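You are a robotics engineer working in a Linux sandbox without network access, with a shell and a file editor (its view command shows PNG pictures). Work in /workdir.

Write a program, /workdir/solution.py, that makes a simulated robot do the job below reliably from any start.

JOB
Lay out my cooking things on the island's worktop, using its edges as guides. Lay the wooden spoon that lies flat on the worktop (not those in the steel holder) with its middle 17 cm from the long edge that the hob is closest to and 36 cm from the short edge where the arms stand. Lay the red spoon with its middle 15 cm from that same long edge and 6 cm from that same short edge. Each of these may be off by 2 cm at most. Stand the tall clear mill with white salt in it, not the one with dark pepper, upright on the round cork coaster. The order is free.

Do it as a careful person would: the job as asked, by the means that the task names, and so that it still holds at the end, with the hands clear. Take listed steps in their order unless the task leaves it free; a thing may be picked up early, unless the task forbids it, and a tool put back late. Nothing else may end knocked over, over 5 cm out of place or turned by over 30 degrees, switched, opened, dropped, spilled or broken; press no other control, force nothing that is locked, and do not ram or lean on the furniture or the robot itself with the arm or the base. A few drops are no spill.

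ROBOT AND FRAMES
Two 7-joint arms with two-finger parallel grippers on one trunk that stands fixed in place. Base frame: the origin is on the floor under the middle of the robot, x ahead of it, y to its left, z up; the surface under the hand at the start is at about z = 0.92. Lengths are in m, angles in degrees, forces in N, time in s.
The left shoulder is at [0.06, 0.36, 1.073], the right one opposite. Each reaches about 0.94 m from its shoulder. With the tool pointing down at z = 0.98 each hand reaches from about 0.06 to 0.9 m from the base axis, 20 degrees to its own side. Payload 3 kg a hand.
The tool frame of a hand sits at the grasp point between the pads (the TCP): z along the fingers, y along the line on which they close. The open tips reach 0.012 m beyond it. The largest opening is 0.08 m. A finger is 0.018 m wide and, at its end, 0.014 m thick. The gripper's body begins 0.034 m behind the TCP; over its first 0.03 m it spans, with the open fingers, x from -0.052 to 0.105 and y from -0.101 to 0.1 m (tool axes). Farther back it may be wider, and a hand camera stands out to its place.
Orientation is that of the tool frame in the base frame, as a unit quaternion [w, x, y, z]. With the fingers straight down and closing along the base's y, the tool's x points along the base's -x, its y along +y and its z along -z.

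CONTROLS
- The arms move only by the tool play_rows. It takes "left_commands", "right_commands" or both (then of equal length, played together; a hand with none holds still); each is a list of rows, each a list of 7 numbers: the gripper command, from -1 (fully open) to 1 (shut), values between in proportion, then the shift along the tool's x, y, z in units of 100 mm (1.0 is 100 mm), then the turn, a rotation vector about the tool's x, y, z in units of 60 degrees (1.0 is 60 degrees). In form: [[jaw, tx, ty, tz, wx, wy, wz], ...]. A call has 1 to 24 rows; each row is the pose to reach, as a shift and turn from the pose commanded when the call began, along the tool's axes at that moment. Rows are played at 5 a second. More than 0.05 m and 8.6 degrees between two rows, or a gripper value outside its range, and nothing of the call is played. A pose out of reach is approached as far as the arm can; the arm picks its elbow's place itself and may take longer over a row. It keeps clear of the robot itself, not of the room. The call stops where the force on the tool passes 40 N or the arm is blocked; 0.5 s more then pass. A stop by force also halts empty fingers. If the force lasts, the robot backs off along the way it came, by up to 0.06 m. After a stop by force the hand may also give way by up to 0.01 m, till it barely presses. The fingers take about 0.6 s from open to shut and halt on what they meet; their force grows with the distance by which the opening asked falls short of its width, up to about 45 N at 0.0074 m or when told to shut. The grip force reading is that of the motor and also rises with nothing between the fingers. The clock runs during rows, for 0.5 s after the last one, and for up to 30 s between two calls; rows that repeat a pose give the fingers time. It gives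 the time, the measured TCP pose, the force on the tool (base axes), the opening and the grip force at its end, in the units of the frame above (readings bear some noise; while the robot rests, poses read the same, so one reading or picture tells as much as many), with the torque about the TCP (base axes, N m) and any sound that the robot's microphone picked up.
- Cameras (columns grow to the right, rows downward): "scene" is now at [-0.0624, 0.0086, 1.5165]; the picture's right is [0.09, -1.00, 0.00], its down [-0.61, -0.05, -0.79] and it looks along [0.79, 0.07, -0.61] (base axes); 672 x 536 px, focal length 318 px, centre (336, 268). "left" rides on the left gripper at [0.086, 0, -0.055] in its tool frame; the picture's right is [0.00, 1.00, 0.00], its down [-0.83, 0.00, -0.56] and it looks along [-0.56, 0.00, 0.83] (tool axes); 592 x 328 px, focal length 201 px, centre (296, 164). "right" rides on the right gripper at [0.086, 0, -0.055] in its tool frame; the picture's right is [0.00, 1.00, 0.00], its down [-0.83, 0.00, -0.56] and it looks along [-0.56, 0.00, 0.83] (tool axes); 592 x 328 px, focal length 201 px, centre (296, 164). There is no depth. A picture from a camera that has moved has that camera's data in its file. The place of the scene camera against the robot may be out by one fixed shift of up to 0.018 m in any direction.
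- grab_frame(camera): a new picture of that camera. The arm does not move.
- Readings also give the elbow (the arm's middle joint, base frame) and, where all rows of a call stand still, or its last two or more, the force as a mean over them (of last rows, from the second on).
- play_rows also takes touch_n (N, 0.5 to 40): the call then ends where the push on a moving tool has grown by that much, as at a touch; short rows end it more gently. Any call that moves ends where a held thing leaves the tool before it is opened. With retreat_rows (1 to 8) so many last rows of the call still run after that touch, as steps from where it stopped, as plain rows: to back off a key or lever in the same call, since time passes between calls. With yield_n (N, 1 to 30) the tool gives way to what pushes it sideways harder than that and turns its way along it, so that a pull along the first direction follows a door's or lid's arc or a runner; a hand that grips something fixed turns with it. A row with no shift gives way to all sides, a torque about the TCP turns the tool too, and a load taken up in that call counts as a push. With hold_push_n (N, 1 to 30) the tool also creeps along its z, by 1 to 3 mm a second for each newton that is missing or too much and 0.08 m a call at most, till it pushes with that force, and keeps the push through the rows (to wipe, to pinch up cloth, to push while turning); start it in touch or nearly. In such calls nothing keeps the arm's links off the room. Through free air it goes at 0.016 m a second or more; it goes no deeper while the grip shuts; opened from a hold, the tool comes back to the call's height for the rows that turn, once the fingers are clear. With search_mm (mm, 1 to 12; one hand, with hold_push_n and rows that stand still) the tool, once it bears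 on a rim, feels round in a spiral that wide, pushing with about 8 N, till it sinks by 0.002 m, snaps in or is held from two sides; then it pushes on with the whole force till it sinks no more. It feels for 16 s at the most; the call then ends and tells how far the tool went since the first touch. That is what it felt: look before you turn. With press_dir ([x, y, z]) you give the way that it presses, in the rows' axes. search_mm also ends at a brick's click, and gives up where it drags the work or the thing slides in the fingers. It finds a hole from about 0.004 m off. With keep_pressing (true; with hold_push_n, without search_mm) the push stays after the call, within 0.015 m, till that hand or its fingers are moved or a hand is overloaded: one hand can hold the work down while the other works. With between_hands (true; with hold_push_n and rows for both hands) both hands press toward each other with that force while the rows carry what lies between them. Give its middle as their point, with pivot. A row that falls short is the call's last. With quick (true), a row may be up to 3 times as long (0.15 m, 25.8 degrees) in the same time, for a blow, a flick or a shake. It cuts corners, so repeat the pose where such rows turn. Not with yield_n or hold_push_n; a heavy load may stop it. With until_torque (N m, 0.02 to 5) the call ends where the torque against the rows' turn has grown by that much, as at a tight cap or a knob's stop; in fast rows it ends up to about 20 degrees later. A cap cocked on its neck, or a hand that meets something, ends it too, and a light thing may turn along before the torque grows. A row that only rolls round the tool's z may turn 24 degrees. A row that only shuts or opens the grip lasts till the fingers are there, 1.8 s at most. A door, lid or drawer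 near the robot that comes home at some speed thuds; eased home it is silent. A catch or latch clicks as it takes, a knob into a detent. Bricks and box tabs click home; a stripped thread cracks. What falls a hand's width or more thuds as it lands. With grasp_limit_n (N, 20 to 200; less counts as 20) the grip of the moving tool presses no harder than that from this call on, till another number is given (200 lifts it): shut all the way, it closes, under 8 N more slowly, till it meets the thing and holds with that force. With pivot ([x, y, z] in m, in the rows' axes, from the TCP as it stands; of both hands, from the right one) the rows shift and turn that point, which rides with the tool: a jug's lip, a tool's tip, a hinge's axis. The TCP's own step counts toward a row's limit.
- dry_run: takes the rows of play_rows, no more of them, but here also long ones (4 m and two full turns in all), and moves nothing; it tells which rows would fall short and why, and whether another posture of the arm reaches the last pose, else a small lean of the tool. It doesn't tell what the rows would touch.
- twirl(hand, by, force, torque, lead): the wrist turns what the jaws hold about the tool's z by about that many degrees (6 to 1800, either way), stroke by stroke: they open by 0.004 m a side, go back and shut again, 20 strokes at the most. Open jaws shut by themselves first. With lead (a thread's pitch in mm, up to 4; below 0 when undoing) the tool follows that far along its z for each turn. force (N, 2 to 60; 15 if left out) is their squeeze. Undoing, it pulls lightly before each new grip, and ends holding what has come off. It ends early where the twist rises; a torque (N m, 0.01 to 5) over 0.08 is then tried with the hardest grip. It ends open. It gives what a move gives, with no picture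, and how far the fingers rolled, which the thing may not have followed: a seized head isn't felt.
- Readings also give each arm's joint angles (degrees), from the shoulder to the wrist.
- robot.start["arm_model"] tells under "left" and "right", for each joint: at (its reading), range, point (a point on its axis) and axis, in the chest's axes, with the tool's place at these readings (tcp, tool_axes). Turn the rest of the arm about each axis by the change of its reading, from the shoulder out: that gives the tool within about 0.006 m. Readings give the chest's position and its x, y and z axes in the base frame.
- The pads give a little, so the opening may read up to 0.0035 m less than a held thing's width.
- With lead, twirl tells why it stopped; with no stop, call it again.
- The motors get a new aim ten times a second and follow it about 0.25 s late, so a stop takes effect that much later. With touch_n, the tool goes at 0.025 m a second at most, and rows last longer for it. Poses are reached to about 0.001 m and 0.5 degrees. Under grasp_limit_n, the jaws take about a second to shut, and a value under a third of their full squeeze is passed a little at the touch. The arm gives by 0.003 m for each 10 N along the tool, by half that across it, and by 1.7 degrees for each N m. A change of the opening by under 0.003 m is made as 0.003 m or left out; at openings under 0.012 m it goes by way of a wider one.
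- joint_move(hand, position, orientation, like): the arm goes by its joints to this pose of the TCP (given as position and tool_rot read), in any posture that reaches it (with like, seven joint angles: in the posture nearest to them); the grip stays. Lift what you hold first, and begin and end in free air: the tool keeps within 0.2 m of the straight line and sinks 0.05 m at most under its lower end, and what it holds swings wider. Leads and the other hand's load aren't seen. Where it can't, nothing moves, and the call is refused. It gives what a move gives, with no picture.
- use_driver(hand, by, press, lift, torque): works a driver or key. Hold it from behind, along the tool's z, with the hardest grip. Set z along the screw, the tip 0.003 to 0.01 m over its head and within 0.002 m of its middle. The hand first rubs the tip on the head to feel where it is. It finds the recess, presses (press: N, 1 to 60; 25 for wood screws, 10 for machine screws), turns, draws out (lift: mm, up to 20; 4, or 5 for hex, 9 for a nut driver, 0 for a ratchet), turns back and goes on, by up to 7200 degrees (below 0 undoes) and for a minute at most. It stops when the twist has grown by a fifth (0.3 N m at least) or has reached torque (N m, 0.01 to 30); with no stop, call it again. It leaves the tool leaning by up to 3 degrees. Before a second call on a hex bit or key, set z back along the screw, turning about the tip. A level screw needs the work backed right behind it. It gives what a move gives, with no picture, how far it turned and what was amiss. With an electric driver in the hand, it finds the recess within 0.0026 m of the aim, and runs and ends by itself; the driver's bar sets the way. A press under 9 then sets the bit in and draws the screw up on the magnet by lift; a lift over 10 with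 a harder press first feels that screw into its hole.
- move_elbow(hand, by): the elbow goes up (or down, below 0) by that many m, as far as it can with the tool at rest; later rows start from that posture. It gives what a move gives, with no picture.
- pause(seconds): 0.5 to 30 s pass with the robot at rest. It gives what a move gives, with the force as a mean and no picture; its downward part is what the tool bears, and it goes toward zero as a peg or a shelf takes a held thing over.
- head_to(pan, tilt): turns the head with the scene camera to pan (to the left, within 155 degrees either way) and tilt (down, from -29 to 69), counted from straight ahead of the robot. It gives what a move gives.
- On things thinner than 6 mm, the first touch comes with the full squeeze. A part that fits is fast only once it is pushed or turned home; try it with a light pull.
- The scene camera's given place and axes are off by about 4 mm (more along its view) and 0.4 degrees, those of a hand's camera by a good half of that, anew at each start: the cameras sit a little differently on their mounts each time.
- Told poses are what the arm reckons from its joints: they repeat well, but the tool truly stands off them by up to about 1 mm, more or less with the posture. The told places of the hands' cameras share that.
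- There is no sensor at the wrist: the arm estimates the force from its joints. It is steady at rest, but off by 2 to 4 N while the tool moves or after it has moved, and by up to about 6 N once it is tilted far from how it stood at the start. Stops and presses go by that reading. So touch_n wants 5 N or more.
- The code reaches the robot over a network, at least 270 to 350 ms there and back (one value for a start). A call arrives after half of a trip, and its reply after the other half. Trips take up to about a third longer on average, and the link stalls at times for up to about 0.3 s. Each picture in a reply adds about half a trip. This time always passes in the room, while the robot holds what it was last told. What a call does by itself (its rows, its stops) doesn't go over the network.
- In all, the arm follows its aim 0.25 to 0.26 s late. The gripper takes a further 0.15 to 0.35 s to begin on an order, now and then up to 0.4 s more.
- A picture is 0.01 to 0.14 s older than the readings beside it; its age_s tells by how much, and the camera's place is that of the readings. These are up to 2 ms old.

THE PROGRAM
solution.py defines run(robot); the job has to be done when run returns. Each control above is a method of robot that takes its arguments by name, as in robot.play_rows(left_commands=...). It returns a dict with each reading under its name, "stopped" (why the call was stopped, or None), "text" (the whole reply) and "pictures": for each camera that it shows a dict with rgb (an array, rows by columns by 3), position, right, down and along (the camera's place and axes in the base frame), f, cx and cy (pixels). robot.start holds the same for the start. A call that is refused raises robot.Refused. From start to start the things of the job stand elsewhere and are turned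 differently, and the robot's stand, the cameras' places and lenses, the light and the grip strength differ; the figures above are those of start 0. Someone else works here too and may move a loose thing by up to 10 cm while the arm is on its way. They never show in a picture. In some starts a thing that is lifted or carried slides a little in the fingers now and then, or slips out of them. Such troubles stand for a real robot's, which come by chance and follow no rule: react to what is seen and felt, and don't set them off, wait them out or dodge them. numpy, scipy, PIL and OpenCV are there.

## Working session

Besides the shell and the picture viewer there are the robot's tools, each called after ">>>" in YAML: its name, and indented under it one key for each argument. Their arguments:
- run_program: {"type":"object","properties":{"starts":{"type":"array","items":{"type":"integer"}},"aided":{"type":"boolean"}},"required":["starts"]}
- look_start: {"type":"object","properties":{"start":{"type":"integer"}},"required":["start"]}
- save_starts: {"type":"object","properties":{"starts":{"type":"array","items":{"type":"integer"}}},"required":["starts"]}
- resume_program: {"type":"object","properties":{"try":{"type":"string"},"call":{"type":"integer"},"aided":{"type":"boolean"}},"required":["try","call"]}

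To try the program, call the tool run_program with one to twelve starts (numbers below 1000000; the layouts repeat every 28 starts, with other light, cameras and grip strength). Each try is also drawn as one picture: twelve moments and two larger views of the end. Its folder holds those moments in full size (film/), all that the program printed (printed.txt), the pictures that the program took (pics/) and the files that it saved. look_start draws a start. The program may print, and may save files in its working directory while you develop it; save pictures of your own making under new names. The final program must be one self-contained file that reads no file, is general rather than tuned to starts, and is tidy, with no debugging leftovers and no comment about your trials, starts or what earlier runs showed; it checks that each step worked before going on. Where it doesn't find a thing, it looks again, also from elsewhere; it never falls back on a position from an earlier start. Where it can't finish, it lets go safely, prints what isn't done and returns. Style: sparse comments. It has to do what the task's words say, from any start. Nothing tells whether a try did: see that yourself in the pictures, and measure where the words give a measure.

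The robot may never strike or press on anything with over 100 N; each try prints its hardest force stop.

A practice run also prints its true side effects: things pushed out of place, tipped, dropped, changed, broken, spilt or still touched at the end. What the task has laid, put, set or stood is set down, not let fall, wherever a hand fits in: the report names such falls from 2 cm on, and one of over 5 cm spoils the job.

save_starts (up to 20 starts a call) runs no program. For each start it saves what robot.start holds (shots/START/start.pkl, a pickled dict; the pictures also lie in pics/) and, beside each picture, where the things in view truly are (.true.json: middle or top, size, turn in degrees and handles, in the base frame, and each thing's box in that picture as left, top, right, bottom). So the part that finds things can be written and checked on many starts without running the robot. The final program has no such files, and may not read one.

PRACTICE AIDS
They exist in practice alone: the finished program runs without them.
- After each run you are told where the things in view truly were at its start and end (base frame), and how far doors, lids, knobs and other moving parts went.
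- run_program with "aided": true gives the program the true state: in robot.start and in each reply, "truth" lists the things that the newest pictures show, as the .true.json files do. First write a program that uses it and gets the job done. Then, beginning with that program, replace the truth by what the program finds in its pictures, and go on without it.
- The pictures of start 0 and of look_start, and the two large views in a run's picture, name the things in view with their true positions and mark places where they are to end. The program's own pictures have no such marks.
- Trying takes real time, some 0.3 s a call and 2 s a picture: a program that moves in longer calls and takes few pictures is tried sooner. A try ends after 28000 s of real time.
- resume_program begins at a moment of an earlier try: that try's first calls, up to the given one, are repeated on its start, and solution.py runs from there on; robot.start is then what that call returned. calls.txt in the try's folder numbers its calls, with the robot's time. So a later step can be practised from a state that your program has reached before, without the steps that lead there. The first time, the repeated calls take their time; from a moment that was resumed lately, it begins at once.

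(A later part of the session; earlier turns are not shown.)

```bash
cd /workdir; ls; ls runs | tail -20; wc -l src/*.py; cat src/a_base.py src/b_world.py
```

```text
__pycache__
dev
pics
runs
shots
solution.py
src
start0
view
005_start118
005_start119
005_start120
005_start121
005_start122
005_start123
006_start112
007_start145
007_start147
007_start148
007_start149
007_start151
007_start152
007_start159
007_start163
008_start145
008_start147
008_start148
008_start151
008_start163
  199 src/a_base.py
   95 src/b_world.py
  322 src/c_see.py
  165 src/d_hand.py
  152 src/e_look.py
  190 src/f_spoons.py
  265 src/g_mill.py
   17 src/h_run.py
 1405 total
"""Lay two spoons out by the island's edges and stand the salt mill on the coaster."""
import copy
import itertools

import cv2
import numpy as np
from scipy import ndimage, optimize
from scipy.spatial.transform import Rotation

TOP = 0.92
HEADROOM = 1.58  # the pendant lamps hang just above this
UP = np.array([0.0, 0.0, 1.0])

# length, middle from the long edge, middle from the short edge
SPOONS = {"wooden": (0.34, 0.17, 0.36), "red": (0.30, 0.15, 0.06)}
SPOON_Z, BOWL_R = TOP + 0.008, 0.024
COASTER_R, COASTER_H = 0.045, 0.006
HOLDER_R, HOLDER_H = 0.052, 0.20
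UTENSIL_R, UTENSIL_H = 0.14, 0.41
MILL_R, MILL_H = 0.027, 0.40
SALT_R, SALT_LOW, SALT_HIGH = 0.022, 0.047, 0.21
HOB_H = 0.052
TIP, FINGER = 0.012, 0.014
HAND_CAMERA = np.array([0.086, 0.0, -0.055])
HEAD = np.array([-0.14, 0.0, 1.5])


class Trouble(Exception):
    """A step that could not be done."""


# ---------------------------------------------------------------- geometry

def unit(v):
    v = np.asarray(v, float)
    return v / np.linalg.norm(v, axis=-1, keepdims=True)


def heading(angle):
    return np.stack([np.cos(angle), np.sin(angle)], -1)


def at_height(xy, z):
    xy = np.asarray(xy, float)
    return np.concatenate([xy, np.broadcast_to(z, xy.shape[:-1])[..., None]], -1)


def frame(z, x):
    """Tool axes (as columns) with this z and an x as near to the given one as can be."""
    z = unit(z)
    x = unit(x - z * np.sum(x * z, -1, keepdims=True))
    return np.stack([x, np.cross(z, x), z], -1)


def level_frame(yaw):
    return frame(at_height(heading(yaw), 0.0), UP)


def camera_pose(eye, target, image_up):
    """The tool pose that puts the hand's camera at eye, looking at target."""
    axes = frame(np.subtract(target, eye), np.asarray(image_up, float))
    rot = axes @ rotation([0, np.arctan2(0.561, 0.828), 0])
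    return np.asarray(eye) - rot @ HAND_CAMERA, rot


def turn_between(a, b):
    """The rotation vectors, in the base frame, that take the axes a to b."""
    m = b @ np.swapaxes(a, -1, -2)
    return Rotation.from_matrix(m.reshape(-1, 3, 3)).as_rotvec().reshape(m.shape[:-1])


def rotation(vectors):
    vectors = np.asarray(vectors, float)
    return Rotation.from_rotvec(vectors.reshape(-1, 3)).as_matrix().reshape(vectors.shape + (3,))


def blend(start, end, n):
    """n positions and n sets of axes on the straight way from the pose start (left out) to end."""
    s = np.arange(1, n + 1)[:, None] / n
    rots = rotation(s * turn_between(start[1], end[1])[..., None, :]) @ start[1][..., None, :, :]
    return start[0][..., None, :] + s * (end[0] - start[0])[..., None, :], rots


def legs(poses, counts):
    """The same through several poses, with so many steps on each leg."""
    positions, rots = zip(*(blend(a, b, n) for a, b, n in zip(poses, poses[1:], counts)))
    return np.concatenate(positions, -2), np.concatenate(rots, -3)


def segment_distance(p, a, b):
    d = b - a
    s = np.clip(np.sum((p - a) * d, -1) / max(d @ d, 1e-12), 0, 1)
    return np.linalg.norm(p - a - s[..., None] * d, axis=-1)


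# ---------------------------------------------------------------- arm model

# Chains of spheres round the right arm with all joints at zero, from its shoulder:
# link, first centre, last centre, radius, count.
SHAPE = [
    (1, (0, 0, .08), (0, 0, .19), .062, 3),
    (2, (0, 0, .22), (.06, .03, .29), .062, 3),
    (2, (.0825, .06, .316), (.0825, -.06, .316), .060, 3),
    (3, (.06, -.03, .345), (0, 0, .42), .062, 3),
    (4, (0, 0, .46), (0, .01, .5), .058, 2),
    (4, (0, .045, .53), (0, .07, .58), .047, 2),
    (4, (.017, .085, .6), (.017, .097, .71), .033, 4),
    (4, (-.017, .085, .6), (-.017, .097, .71), .033, 4),
    (4, (0, .04, .7), (0, .08, .7), .052, 2),
    (5, (0, 0, .7), (-.045, 0, .7), .052, 2),
    (5, (-.088, 0, .665), (-.088, 0, .72), .050, 3),
    (6, (-.088, 0, .76), (-.088, 0, .785), .046, 2),
    (6, (-.088, -.045, .785), (-.088, -.065, .785), .028, 2),
    (6, (-.088, -.075, .825), (-.088, .075, .825), .032, 6),
    (6, (-.088, -.082, .853), (-.088, .082, .853), .024, 7),
    (6, (-.045, 0, .84), (-.002, 0, .848), .022, 3),
    (6, (-.088, -.055, .88), (-.088, -.048, .908), .013, 3),
    (6, (-.088, .055, .88), (-.088, .048, .908), .013, 3),
]
FOREARM_START, HAND_SPHERES = 16, 22
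STRAIGHT_ELBOW = np.radians(26.8)


class ArmModel:
    """Kinematics and rough shape of one arm. Joint angles are in radians, any batch shape."""

    def __init__(self, start, side):
        told = start["arm_model"][side]
        chest = np.array(start["chest axes"], float).T
        origin = np.array(start["chest position"], float)
        self.q0 = np.radians(told["at"])
        self.low, self.high = np.radians(told["range"]).T
        self.low[3] = STRAIGHT_ELBOW
        self.points = np.array(told["point"]) @ chest.T + origin
        self.axes = unit(np.array(told["axis"]) @ chest.T)
        self.cross = np.array([np.cross(np.eye(3), a) for a in self.axes])
        self.tcp = chest @ told["tcp"] + origin
        self.tool = Rotation.from_matrix(chest @ np.array(told["tool_axes"]).T).as_matrix()
        self.shoulder = self.points[0]
        self.sign = 1.0 if side == "left" else -1.0
        zero = self.links(np.zeros(7))
        self.shape = []
        for link, first, last, _, count in SHAPE:
            centres = self.shoulder + np.linspace(first, last, count) * [1, -self.sign, 1]
            self.shape.append((link, (centres - zero[link][1]) @ zero[link][0]))
        self.radii = np.concatenate([[r] * count for *_, r, count in SHAPE])

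    def links(self, q):
        rot, shift, out = np.eye(3), np.zeros(3), []
        for i, (k, point) in enumerate(zip(self.cross, self.points)):
            angle = (q[..., i] - self.q0[i])[..., None, None]
            turn = np.eye(3) + np.sin(angle) * k + (1 - np.cos(angle)) * (k @ k)
            shift = shift + (rot @ (point - turn @ point)[..., None])[..., 0]
            rot = rot @ turn
            out.append((rot, shift))
        return out

    def pose(self, q):
        rot, shift = self.links(q)[-1]
        return rot @ self.tcp + shift, rot @ self.tool

    def spheres(self, q):
        links = self.links(q)
        return np.concatenate([c @ np.swapaxes(links[i][0], -1, -2) + links[i][1][..., None, :]
                               for i, c in self.shape], -2)

    def solve(self, q, position, rot, rounds):
        """Least joint motion from q to the pose, as the arm does it; also gives the miss."""
        for left in range(rounds, -1, -1):
            links = self.links(q)
            tip = links[-1][0] @ self.tcp + links[-1][1]
            miss = np.concatenate([position - tip, 0.3 * turn_between(links[-1][0] @ self.tool, rot)], -1)
            if not left:
                return q, np.linalg.norm(miss, axis=-1)
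            axes = np.stack([r @ a for (r, _), a in zip(links, self.axes)], -2)
            points = np.stack([r @ p + t for (r, t), p in zip(links, self.points)], -2)
            jac = np.concatenate([np.cross(axes, tip[..., None, :] - points), 0.3 * axes], -1)
            for _ in range(2):
                square = np.swapaxes(jac, -1, -2) @ jac + 1e-4 * np.eye(6)
                step = (jac @ np.linalg.solve(square, miss[..., None]))[..., 0]
                jac[((q < self.low + 0.041) & (step < 0)) | ((q > self.high - 0.041) & (step > 0))] = 0
            step *= 0.3 / np.maximum(0.3, np.abs(step).max(-1, keepdims=True))
            q = np.clip(q + step, self.low + 0.04, self.high - 0.04)

    def follow(self, q, positions, rots):
        """Postures along paths of poses (the axis before the last counts the steps) and the worst miss."""
        out, worst = [], 0.0
        for i in range(positions.shape[-2]):
            q, miss = self.solve(q, positions[..., i, :], rots[..., i, :, :], 3)
            out.append(q)
            worst = np.maximum(worst, miss)
        return np.stack(out, -2), worst

    def strain(self, q):
        """A cost for joints near their stops and for an upper arm that leans back or is wound up."""
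        slack = np.minimum(q - self.low, self.high - q)
        slack[..., 3] += 0.2
        return (6 * np.maximum(0.45 - slack, 0).sum(-1) + 3 * np.maximum(-0.3 - q[..., 1], 0)
                + 2 * np.maximum(np.abs(q[..., [0, 2]]) - 1.5, 0).sum(-1))


# ---------------------------------------------------------------- obstacles

def post_distance(p, xy, radius, height):
    side = np.linalg.norm(p[..., :2] - xy, axis=-1) - radius
    above = p[..., 2] - TOP - height
    return np.hypot(np.maximum(side, 0), np.maximum(above, 0)) + np.minimum(np.maximum(side, above), 0)


def box_distance(p, low, high):
    out = np.maximum(low - p, p - high)
    return np.linalg.norm(np.maximum(out, 0), axis=-1) + np.minimum(out.max(-1), 0)


class Utensils:
    """The space that the holder's utensils may fill: a funnel, carved down by pictures."""
    CELL, HALF = 0.008, 32

    def __init__(self, holder):
        self.origin = at_height(holder - self.CELL * self.HALF, TOP + HOLDER_H - 0.12)
        index = np.stack(np.mgrid[:2 * self.HALF + 1, :2 * self.HALF + 1, :52], -1)
        self.cells = self.origin + self.CELL * index
        height = self.cells[..., 2] - TOP
        width = np.interp(height, [HOLDER_H, UTENSIL_H - 0.05], [HOLDER_R, UTENSIL_R])
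        self.filled = ((np.linalg.norm(self.cells[..., :2] - holder, axis=-1) < width)
                       & (height > HOLDER_H - 0.01) & (height < UTENSIL_H))
        self.update()

    def keep_rods(self):
        """Drop all that is not near a straight rod from the holder's mouth."""
        index = np.argwhere(self.filled)
        mouth = index[index[:, 2] == index[:, 2].min()][::3] if len(index) else index
        rods = np.zeros_like(self.filled)
        for start in mouth:
            along = np.round(start + np.linspace(0, 1, 14)[:, None, None] * (index - start)).astype(int)
            rods[tuple(index[self.filled[tuple(along.T)].all(1)].T)] = True
        self.filled &= ndimage.distance_transform_edt(~rods) * self.CELL < 0.025
        self.update()

    def update(self):
        self.field = ndimage.distance_transform_edt(~self.filled) * self.CELL

    def distance(self, p):
        index = (p - self.origin) / self.CELL
        inside = np.clip(index, 0, np.array(self.field.shape) - 1)
        near = ndimage.map_coordinates(self.field, np.moveaxis(inside, -1, 0), order=1)
        return near + self.CELL * (np.linalg.norm(index - inside, axis=-1) + (near > 0))


class World:
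    """What has been seen so far."""

    def __init__(self):
        self.hob = self.holder = self.utensils = self.mill = self.coaster = None
        self.corner = self.inward = None
        self.spoons = {}

    def from_edges(self, xy):
        """How far in from the long and from the short edge."""
        return (xy - self.corner) @ self.inward.T

    def by_edges(self, from_long, from_short):
        return self.corner + np.linalg.solve(self.inward, [from_long, from_short])

    def distance(self, p, with_mill=True):
        """From points to the things that stand on the worktop."""
        d = np.full(p.shape[:-1], 1.0)
        if self.hob is not None:
            d = np.minimum(d, box_distance(p, at_height(self.hob[0], 0.0), at_height(self.hob[1], TOP + HOB_H)))
        if self.holder is not None:
            d = np.minimum(d, post_distance(p, self.holder, HOLDER_R, HOLDER_H))
            d = np.minimum(d, self.utensils.distance(p))
        if with_mill and self.mill is not None:
            d = np.minimum(d, post_distance(p, self.mill, MILL_R, MILL_H))
        return d

    def clearance(self, model, q, hand_at=None):
        """The arm's least gap to anything. hand_at names what the hand itself may come close to."""
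        centres = model.spheres(q)
        spots = centres.copy()
        if hand_at == "worktop":
            spots[..., -HAND_SPHERES:, 2] = np.maximum(spots[..., -HAND_SPHERES:, 2], TOP + 0.15)
        d = self.distance(spots, with_mill=False)
        flat = np.minimum(spots[..., 2] - TOP, HEADROOM + 0.03 - spots[..., 2])
        d = np.minimum(d, np.minimum(flat, 0.98 - np.abs(centres[..., 1])))
        if self.mill is not None:
            arm = slice(-HAND_SPHERES if hand_at == "mill" else None)
            d[..., arm] = np.minimum(d[..., arm], post_distance(centres[..., arm, :], self.mill, MILL_R, MILL_H))
        outer = centres[..., FOREARM_START:, :]
        for y in (1, -1):
            trunk = post_distance(outer, model.shoulder[:2] * [1, y], 0.09, model.shoulder[2] + 0.05 - TOP)
            d[..., FOREARM_START:] = np.minimum(d[..., FOREARM_START:], trunk)
        d = np.minimum(d, np.linalg.norm(centres - HEAD, axis=-1) - 0.13)
        return (d - model.radii).min(-1)
```

```bash
cd /workdir; cat src/c_see.py src/d_hand.py
```

```text
# ---------------------------------------------------------------- seeing

def ramp(x, low, high):
    return np.clip((x - low) / (high - low), 0, 1)


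def grid(low, high, step):
    return np.stack(np.meshgrid(*(np.arange(a, b, step) for a, b in zip(low, high)), indexing="ij"), -1)


def climb(score, guess, steps):
    """The nearest peak of a score."""
    guess = np.asarray(guess, float)
    simplex = np.vstack([guess, guess + np.diag(steps)])
    options = {"initial_simplex": simplex, "xatol": 1e-4, "fatol": 1e-4}
    return optimize.minimize(lambda x: -score(x), guess, method="Nelder-Mead", options=options).x


class View:
    """A picture, with its colours taken relative to the worktop's, and what the robot hides in it."""

    def __init__(self, picture, camera, rig):
        self.eye = np.array(picture["position"], float)
        self.axes = np.array([picture[key] for key in ("right", "down", "along")], float)
        self.f, self.centre = float(picture["f"]), np.array([picture["cx"], picture["cy"]]) - 0.5
        rgb = cv2.GaussianBlur(np.asarray(picture["rgb"], np.float32), (0, 0), 0.7) + 4
        self.depth = np.full(rgb.shape[:2], 9.0, np.float32)
        for arm in (rig.left, rig.right):
            centres, radii = arm.model.spheres(arm.q), arm.model.radii
            if arm.side == camera:
                self.hide_fingers(arm)
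            else:
                for centre, radius in zip(centres, radii):
                    self.hide_ball(centre, radius + 0.02)
        log = np.log(rgb)
        log -= self.worktop_colour(log)
        red, yellow, light = log[..., 0] - log[..., 1], log[..., 1] - log[..., 2], log.mean(-1)
        pink = red - 0.9 * yellow
        tint = np.hypot(red, yellow)
        self.maps = {
            "worktop": ramp(tint, 0.2, 0.12) * ramp(np.exp(light), 0.45, 0.85),
            "light": light,
            "steel": ramp(tint, 0.24, 0.16) * ramp(light, -0.05, -0.18) * ramp(light, -0.9, -0.65),
            "salt": (ramp(pink, 0.02, 0.07) * ramp(pink, 0.2, 0.14) * ramp(red, 0.03, 0.07)
                     * ramp(red, 0.28, 0.21) * ramp(light, -0.62, -0.48)),
            "wooden": ramp(yellow, 0.08, 0.28) * ramp(red, 0.03, 0.12) * ramp(pink, 0.3, 0.15) * ramp(light, -1.1, -0.8),
            "red": ramp(pink, 0.15, 0.55) * ramp(light, -1.4, -1.1),
            "utensil": (red > 0.1) * (tint > 0.17) * 1.0,
        }

    def project(self, points):
        local = (points - self.eye) @ self.axes.T
        depth = local[..., 2]
        return self.centre + self.f * local[..., :2] / np.maximum(depth, 1e-3)[..., None], depth

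    def hide(self, mask, depth):
        self.depth[mask > 0] = np.minimum(self.depth[mask > 0], depth)

    def hide_hull(self, points, depth=None):
        pixels, depths = self.project(points)
        if (depths > 0.02).sum() < 3:
            return
        hull = cv2.convexHull(np.clip(pixels[depths > 0.02], -5000, 5000).round().astype(np.int32))
        mask = cv2.fillConvexPoly(np.zeros(self.depth.shape, np.uint8), hull, 1)
        self.hide(mask, depths.mean() if depth is None else depth)

    def hide_ball(self, centre, radius):
        axes = frame(centre - self.eye, self.axes[0] + 0.01)
        self.hide_hull(centre + radius * heading(np.arange(10) * np.pi / 5) @ axes[:, :2].T)

    def hide_post(self, xy, radius, low, high):
        ring = xy + radius * heading(np.arange(16) * np.pi / 8)
        self.hide_hull(np.concatenate([at_height(ring, TOP + low), at_height(ring, TOP + high)]))

    def hide_fingers(self, arm):
        position, rot = arm.pose
        for side in (1, -1):
            corners = [(x, side * (arm.width / 2 + y), z) for x in (-0.013, 0.013)
                       for y, z in ((-0.003, 0.015), (0.018, 0.015), (-0.003, -0.012), (0.03, -0.036), (0, -0.036))]
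            self.hide_hull(position + np.array(corners) @ rot.T, 0.0)
        self.depth[-16:] = 0.0

    def worktop_colour(self, log):
        pixels = grid((2, 2), log.shape[1::-1], 5).reshape(-1, 2)
        rays = np.c_[(pixels - self.centre) / self.f, np.ones(len(pixels))] @ self.axes
        x, y, _ = (self.eye + rays * (TOP - self.eye[2]) / np.minimum(rays[:, 2:], -1e-3)).T
        u, v = pixels.T
        on_top = (0.35 < x) & (x < 1.2) & (-0.8 < y) & (y < 0.35) & (self.depth[v, u] > 8)
        colours = log[v, u][on_top] if on_top.sum() > 20 else log[v, u]
        light = colours.mean(-1)
        plain = (np.ptp(colours, axis=-1) < 0.36) & (light > np.percentile(light, 75) - 0.3)
        return np.median(colours[plain] if plain.any() else colours, axis=0)

    def sample(self, name, points):
        """A map's values at points in space, and whether each point is in plain view."""
        pixels, depth = self.project(points)
        where = np.moveaxis(pixels[..., ::-1], -1, 0)
        seen = (depth > 0.02) & (depth < ndimage.map_coordinates(self.depth, where, order=0, cval=0.0))
        return ndimage.map_coordinates(self.maps[name], where, order=1), seen

    def contrast(self, name, inner, outer):
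        """How much more the map shows on inner than on outer points, and the share of them in view."""
        (a, seen_a), (b, seen_b) = self.sample(name, inner), self.sample(name, outer)
        seen = seen_a & seen_b
        weight = seen / np.sum((inner - self.eye) ** 2, -1)
        return ((a - b) * weight).sum(-1) / np.maximum(weight.sum(-1), 1e-6), seen.mean(-1)


def fit_line(points):
    """The line that most of the points lie on, as a point and a direction."""
    if len(points) < 25:
        return None
    pairs = points[np.random.default_rng(0).integers(len(points), size=(200, 2))]
    pairs = pairs[np.linalg.norm(pairs[:, 0] - pairs[:, 1], axis=-1) > 0.05]
    if not len(pairs):
        return None
    normals = unit(pairs[:, 1] - pairs[:, 0])[:, ::-1] * [1, -1]
    near = np.abs(np.einsum("kpi,ki->kp", points - pairs[:, :1], normals)) < 0.003
    points = points[near[near.sum(1).argmax()]]
    if len(points) < 25:
        return None
    middle = points.mean(0)
    return middle, np.linalg.svd(points - middle, full_matrices=False)[2][0]


def slab(view, high, step):
    """A plan of the worktop: cell places, the worktop map, what is in view, and the slab's own cells."""
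    cells = grid((0.1, -1.2), high, step)
    white, seen = view.sample("worktop", at_height(cells, TOP))
    labels, count = ndimage.label(ndimage.binary_opening((white > 0.5) & seen, np.ones((5, 5))))
    if not count:
        return cells, white, seen, labels > 0
    return cells, white, seen, labels == 1 + np.bincount(labels.ravel())[1:].argmax()


def find_edges(view):
    """The worktop's near left corner and the inward normals of its long and its short edge."""
    cells, _, seen, top = slab(view, (1.3, 0.9), 0.002)
    lines = []
    for places, clear, inside in ((cells[:, ::-1], seen[:, ::-1], top[:, ::-1]),
                                  (cells.swapaxes(0, 1), seen.T, top.T)):
        row, first = np.arange(len(inside)), inside.argmax(1)
        sure = (first > 5) & clear[row, first - 5] & clear[row, first - 1]
        lines.append(fit_line((places[row, first] + places[row, first - 1])[sure] / 2))
    if None in lines:
        return None
    middle = cells[top].mean(0)
    inward = np.array([direction[::-1] * [1, -1] for _, direction in lines])
    inward *= np.sign([n @ (middle - point) for n, (point, _) in zip(inward, lines)])[:, None]
    if abs(inward[0] @ inward[1]) > 0.06:
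        return None
    return np.linalg.solve(inward, [n @ point for n, (point, _) in zip(inward, lines)]), inward


def find_hob(view):
    """The lowest and highest corner of the big dark patch in the worktop."""
    cells, white, seen, top = slab(view, (2.3, 0.9), 0.005)
    if not top.any():
        return None
    hull = cv2.fillConvexPoly(np.zeros(top.shape, np.uint8), cv2.convexHull(cv2.findNonZero(top.astype(np.uint8))), 1)
    dark = ndimage.binary_closing((hull > 0) & ~top & seen, np.ones((3, 3)))
    labels, count = ndimage.label(cv2.morphologyEx(dark.astype(np.uint8), cv2.MORPH_OPEN, np.ones((51, 51))))
    if not count:
        return None
    hob = labels == 1 + np.bincount(labels.ravel())[1:].argmax()
    x, y = np.where(hob[..., None], cells, np.nan).transpose(2, 0, 1)
    x, y = x[:, hob.any(0)], y[hob.any(1)]
    low = [np.median(np.nanmin(x, 0)), np.percentile(np.nanmin(y, 1), 75)]
    return np.array(low), np.array([np.median(np.nanmax(x, 0)), np.median(np.nanmax(y, 1))])


def column_outline(view, foot, axis, radius, low, high, rim):
    """Pairs of points just inside and just outside a cylinder's outline: its flanks and its two ends."""
    foot, axis = foot[..., None, :], np.broadcast_to(axis, foot.shape)[..., None, :]
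    sight = foot - view.eye
    away = sight - axis * np.sum(sight * axis, -1, keepdims=True)
    span = np.maximum(np.linalg.norm(away, axis=-1, keepdims=True), 1.5 * radius)
    away = unit(away)
    side = np.cross(axis, away)
    sine = radius / span
    heights = np.tile(np.linspace(low + 0.012, high - 0.012, 9), 2)[:, None]
    flanks = np.repeat([1, -1], 9)[:, None] * side * np.sqrt(1 - sine ** 2) - away * sine
    points, normals = [foot + axis * heights + radius * flanks], [flanks]
    for level, outward, angles in ((low, -1, np.linspace(-0.6, 0.6, 4)), (high, 1, np.linspace(-1.2, 1.2, 8))):
        angles = angles[:, None]
        face_seen = np.sign(outward * (-np.sum(sight * axis, -1, keepdims=True) - level))
        arc = face_seen * away * np.cos(angles) + side * np.sin(angles)
        spots = foot + axis * level + radius * arc
        ray = unit(spots - view.eye)
        points.append(spots)
        normal = unit(np.cross(ray, np.cross(axis, arc)))
        normals.append(normal * np.sign(np.sum(normal * (outward * axis + arc), -1, keepdims=True)))
    points, normals = np.concatenate(points, -2), np.concatenate(normals, -2)
    width = np.maximum(rim, 1.5 * np.linalg.norm(points - view.eye, axis=-1, keepdims=True) / view.f)
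    return points - width * normals, points + width * normals


def salt_score(view, foot, rim, axis=UP):
    """How well the mill's salt fits the view with the mill's foot there, weighed by how much shows."""
    fit, share = view.contrast("salt", *column_outline(view, foot, axis, SALT_R, SALT_LOW, SALT_HIGH, rim))
    return fit * np.sqrt(share)


def holder_score(view, foot, rim):
    """The same for the holder: steel walls that stand out, and a dark mouth behind the near rim."""
    inner, outer = (p[..., :18, :] for p in column_outline(view, foot, UP, HOLDER_R, 0.04, HOLDER_H, rim))
    near = np.arctan2(*(view.eye - foot)[..., 1::-1].T).T[..., None] + np.radians(np.linspace(-60, 60, 11))
    lip = foot[..., None, :] + at_height(HOLDER_R * heading(near), HOLDER_H)
    drop = 1.3 * max(rim, 1.5 * np.linalg.norm(view.eye - foot, axis=-1).mean() / view.f) * UP
    total = 0.0
    for inner, outer, signed, full in ((inner, outer, False, 0.25), (lip - drop, lip + drop, True, 0.5)):
        (a, seen_a), (b, seen_b) = view.sample("light", inner), view.sample("light", outer)
        step = np.clip((a - b if signed else np.abs(a - b)) / full, -1, 1)
        total = total + (step * view.sample("steel", inner)[0] * (seen_a & seen_b)).mean(-1) / 2
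    return total


def find_post(views, score, low, high, level=0.0):
    """The best place for an upright thing between two corners, and each view's score for it."""
    def scores(xy, rim):
        return np.array([score(view, at_height(xy, TOP + level), rim) for view in views])

    places = grid(low, high, 0.007).reshape(-1, 2)
    best = places[scores(places, 0.01).sum(0).argmax()]
    for rim in (0.006, 0.0025):
        best = climb(lambda xy: scores(xy, rim).sum(), best, [0.004, 0.004])
    return best, scores(best, 0.006)


def carve(utensils, view, tolerance):
    """Take out of the funnel all that this view shows to be free of utensils."""
    cells = utensils.cells[utensils.filled]
    reach = 2 * int(view.f * tolerance / np.linalg.norm(cells.mean(0) - view.eye) + 1) + 1
    view.maps["near utensil"] = cv2.dilate(view.maps["utensil"], cv2.getStructuringElement(cv2.MORPH_ELLIPSE, (reach, reach)))
    near, seen = view.sample("near utensil", cells)
    utensils.filled[utensils.filled] = (near > 0.01) | ~seen
    utensils.update()


def flat_plan(view, name, world, height, margin):
    """The cells of the open worktop that show a colour."""
    cells = grid((0.2, -0.7), (1.05, 0.65), 0.003)
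    value, seen = view.sample(name, at_height(cells, height))
    on_top = (world.from_edges(cells) > -margin).all(-1)
    return cells, value * (seen & on_top & (world.distance(at_height(cells, TOP), with_mill=False) > 0))


def find_coaster(view, world):
    z = TOP + COASTER_H
    cells, cork = flat_plan(view, "wooden", world, z, 0.0)
    radius = np.linalg.norm(grid((-22, -22), (23, 23), 1), axis=-1) * 0.003
    disc, ring = radius < COASTER_R - 0.004, np.abs(radius - COASTER_R - 0.012) < 0.006
    match = cv2.filter2D(cork.astype(np.float32), -1, (disc / disc.sum() - ring / ring.sum()).astype(np.float32))
    if match.max() < 0.5:
        return None
    return fit_coaster(view, cells[np.unravel_index(match.argmax(), match.shape)])


def fit_coaster(view, guess):
    spokes = heading(np.arange(48) * np.pi / 24)

    def fit(xy, rim):
        return view.contrast("wooden", *(at_height(xy + (COASTER_R + d) * spokes, TOP + 0.75 * COASTER_H) for d in (-rim, rim)))

    for rim in (0.008, 0.003):
        guess = climb(lambda xy: fit(xy, rim)[0], guess, [0.003, 0.003])
    score, share = fit(guess, 0.006)
    return guess if score > 0.55 and share > 0.4 else None


def spoon_outline(length, rim):
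    """Pairs of points inside and outside a spoon that lies along x, bowl ahead; the ends count more."""
    stem = np.linspace(-length / 2 + 0.008, length / 2 - 0.088, 18)
    angles = np.radians(np.outer([1, -1], [5, 15, 30, 50, 75, 100, 120, 135, 150]).ravel())
    bowl = heading(angles) * [0.041, 0.023] + [length / 2 - 0.041, 0]
    points = np.vstack([np.c_[stem, [0.006] * 18], np.c_[stem, [-0.006] * 18], bowl, [[-length / 2, 0]] * 6])
    normals = np.vstack([[[0, 1]] * 18, [[0, -1]] * 18, unit(heading(angles) / [0.041, 0.023]), [[-1, 0]] * 6])
    inset = np.r_[[min(rim, 0.006)] * 36, [rim] * 24][:, None]
    return points - inset * normals, points + rim * normals


def spoon_score(view, name, place, rim, lift=0.0):
    """place is the middle and the bowl's heading."""
    along = heading(place[..., 2])[..., None, :]
    across = along[..., ::-1] * [-1, 1]
    outline = (at_height(place[..., None, :2] + p[:, :1] * along + p[:, 1:] * across, SPOON_Z + lift)
               for p in spoon_outline(SPOONS[name][0], rim))
    return view.contrast(name, *outline)


def fit_spoon(view, name, guess, least_share):
    for rim in (0.007, 0.003):
        guess = climb(lambda place: spoon_score(view, name, place, rim)[0], guess, [0.005, 0.005, 0.03])
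    score, share = spoon_score(view, name, guess, 0.006)
    return guess if score > 0.6 and share > least_share else None


def find_spoon(view, name, world, least_share=0.7):
    cells, value = flat_plan(view, name, world, SPOON_Z, 0.05)
    points = cells[value > 0.5]
    if name == "wooden" and world.coaster is not None:
        points = points[np.linalg.norm(points - world.coaster, axis=-1) > COASTER_R + 0.005]
    angles = np.radians(np.arange(0, 180, 1.5))
    for _ in range(4):
        if len(points) < 60:
            break
        offsets = np.round(points @ heading(angles + np.pi / 2).T / 0.003).astype(int) + 500
        votes = np.array([np.convolve(np.bincount(o, minlength=1000), np.ones(4), "same") for o in offsets.T])
        k, offset = np.unravel_index(votes.argmax(), votes.shape)
        on_line = np.abs(offsets[:, k] - offset) <= 3
        along = heading(angles[k])
        centre = np.median(points[on_line] @ along) * along + np.median(points[on_line] @ heading(angles[k] + np.pi / 2)) * heading(angles[k] + np.pi / 2)
        middles = centre + np.arange(-0.2, 0.2, 0.004)[:, None] * along
        places = np.vstack([at_height(middles, angles[k]), at_height(middles, angles[k] - np.pi)])
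        score, share = spoon_score(view, name, places, 0.007)
        place = fit_spoon(view, name, places[(score * np.sqrt(share)).argmax()], least_share)
        if place is not None:
            return place
        points = points[~on_line]
    return None


# ---------------------------------------------------------------- moving

def tightness(gap, roomy=0.06):
    """A cost that is nil for a roomy gap and grows fast as it closes."""
    return 30 * (np.maximum(roomy - gap, 0) / roomy) ** 2 + 1000 * np.maximum(0.012 - gap, 0)


def between(a, b, n):
    return a[..., None, :] + np.linspace(0, 1, n)[:, None] * (b - a)[..., None, :]


class Rig:
    """The robot, its newest readings and its two arms."""

    def __init__(self, robot, world):
        self.robot, self.world, self.now = robot, world, robot.start
        self.rng = np.random.default_rng(0)
        self.left, self.right = Arm(self, "left"), Arm(self, "right")

    def call(self, name, **arguments):
        reply = getattr(self.robot, name)(**arguments)
        if "left_position" in reply:
            self.now = reply
        return reply

    def picture(self, camera):
        return View(self.call("grab_frame", camera=camera)["pictures"][camera], camera, self)


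class Arm:
    def __init__(self, rig, side):
        self.rig, self.side = rig, side
        self.model = ArmModel(rig.now, side)
        self.jaw = -1.0

    @property
    def q(self):
        return np.radians(self.rig.now[self.side + "_joint angles"])

    @property
    def pose(self):
        w, x, y, z = self.rig.now[self.side + "_tool_rot"]
        return np.array(self.rig.now[self.side + "_position"], float), Rotation.from_quat([x, y, z, w]).as_matrix()

    @property
    def width(self):
        return self.rig.now[self.side + "_grip_width"]

    def look(self):
        return self.rig.picture(self.side)

    def rows(self, poses):
        position, rot = self.pose
        return [[self.jaw, *((p - position) @ rot / 0.1).tolist(),
                 *(turn_between(rot, r) @ rot / np.radians(60)).tolist()] for p, r in poses]

    def play(self, poses, **options):
        """Play poses that lie a row apart; gives the reason if the arm was stopped."""
        for i in range(0, len(poses), 20):
            rows = {self.side + "_commands": self.rows(poses[i:i + 20])}
            stopped = self.rig.call("play_rows", **rows, **options)["stopped"]
            if stopped:
                return stopped
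            if np.linalg.norm(self.pose[0] - poses[i:i + 20][-1][0]) > 0.008:
                return "it fell short"
        return None

    def line(self, *poses, step=0.03, turn=6.0, **options):
        """Go in straight lines through the poses, by at most step and turn in a row."""
        rows, last = [], self.pose
        for pose in poses:
            n = max(np.linalg.norm(pose[0] - last[0]) / step,
                    np.degrees(np.linalg.norm(turn_between(last[1], pose[1]))) / turn, 1)
            rows += zip(*blend(last, pose, int(np.ceil(n))))
            last = pose
        return self.play(rows, **options)

    def move(self, *poses, **options):
        stopped = self.line(*poses, **options)
        if stopped:
            raise Trouble(f"the {self.side} arm was stopped: {stopped}")

    def shift(self, by, **options):
        position, rot = self.pose
        return self.line((position + by, rot), **options)

    def grip(self, opening, rows=3, **options):
        self.jaw = float(1 - opening / 0.04)
        rows = {self.side + "_commands": [[self.jaw, 0, 0, 0, 0, 0, 0]] * rows}
        return self.rig.call("play_rows", **rows, **options)["stopped"]

    def postures(self, position, rot, count, rounds=25):
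        """Postures for the poses, from many first guesses, and whether each gets there."""
        model, rng = self.model, self.rig.rng
        usual = np.radians([-20, 30, 30, 80, 30, 60, 0])
        seeds = usual + rng.normal(size=(count, 7)) * np.radians([30, 30, 35, 20, 45, 30, 70])
        seeds[:count // 4] = self.q + rng.normal(size=(count // 4, 7)) * 0.25
        seeds[0] = self.q
        q, miss = model.solve(np.clip(seeds, model.low, model.high), position, rot, rounds)
        return q, miss < 0.001

    def route(self, goals, costs):
        """The cheapest free way by the joints to one of the goal postures."""
        model, world, start = self.model, self.rig.world, self.q
        room = np.minimum(world.clearance(model, goals), world.clearance(model, start))

        def rate(paths, room):
            gap = world.clearance(model, paths).min(-1)
            length = np.linalg.norm(np.diff(paths, axis=-2), axis=-1).sum(-1)
            return length + 2 * (tightness(gap) - tightness(room)), gap > np.minimum(0.025, room - 0.004)

        cost, free = rate(between(start, goals, 30), room)
        options = [(c + extra, [goal]) for c, extra, goal, ok in zip(cost, costs, goals, free) if ok]
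        best = np.argmin(cost + costs)
        if not free[best] or cost[best] > np.linalg.norm(goals[best] - start) + 2:
            pick = self.rig.rng.choice(np.argsort(costs + np.linalg.norm(goals - start, axis=-1))[:4], 400)
            ends = goals[pick]
            vias = start + self.rig.rng.uniform(0.1, 0.9, (400, 1)) * (ends - start)
            vias = np.clip(vias + self.rig.rng.normal(0, 0.4, (400, 7)), model.low + 0.1, model.high - 0.1)
            cost, free = rate(np.concatenate([between(start, vias, 18), between(vias, ends, 18)], -2), room[pick])
            options += [(c + costs[i] + 0.5, [via, goals[i]]) for c, i, via, ok in zip(cost, pick, vias, free) if ok]
        if not options:
            raise Trouble(f"no free way for the {self.side} arm")
        return min(options, key=lambda option: option[0])[1]

    def swing(self, goal, depth=0):
        """A joint move, cut into parts where the tool would stray too far for one."""
        start = self.q
        tips = self.model.pose(between(start, goal, 15))[0]
        fits = (segment_distance(tips, tips[0], tips[-1]).max() < 0.12
                and tips[:, 2].min() > min(tips[0, 2], tips[-1, 2]) - 0.03)
        if fits or depth >= 3:
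            position, rot = self.model.pose(goal)
            x, y, z, w = Rotation.from_matrix(rot).as_quat().tolist()
            try:
                reply = self.rig.call("joint_move", hand=self.side, position=position.tolist(),
                                      orientation=[w, x, y, z], like=np.degrees(goal).tolist())
            except self.rig.robot.Refused as refusal:
                if depth >= 3:
                    raise Trouble(f"the {self.side} arm cannot move there: {refusal}")
            else:
                if reply["stopped"]:
                    raise Trouble(f"the {self.side} arm was stopped: {reply['stopped']}")
                return
        self.swing((start + goal) / 2, depth + 1)
        self.swing(goal, depth + 1)

    def go_to_posture(self, goals, costs):
        for q in self.route(goals, costs):
            self.swing(q)

    def go(self, *poses):
        """Go through free air to one of the poses, the earlier the better, in a posture that has room."""
        pick = np.arange(120 * len(poses)) % len(poses)
        q, ok = self.postures(*(np.array(part)[pick] for part in zip(*poses)), len(pick))
        gap = self.rig.world.clearance(self.model, q)
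        ok &= gap > 0.02
        if not ok.any():
            raise Trouble(f"no room for the {self.side} hand at {np.round(poses[0][0], 2)}")
        q = q[ok]
        costs = tightness(gap[ok]) + self.model.strain(q) + 0.7 * pick[ok]
        keep = np.argsort(costs + np.linalg.norm(q - self.q, axis=-1))[:30]
        self.go_to_posture(q[keep], costs[keep])
```

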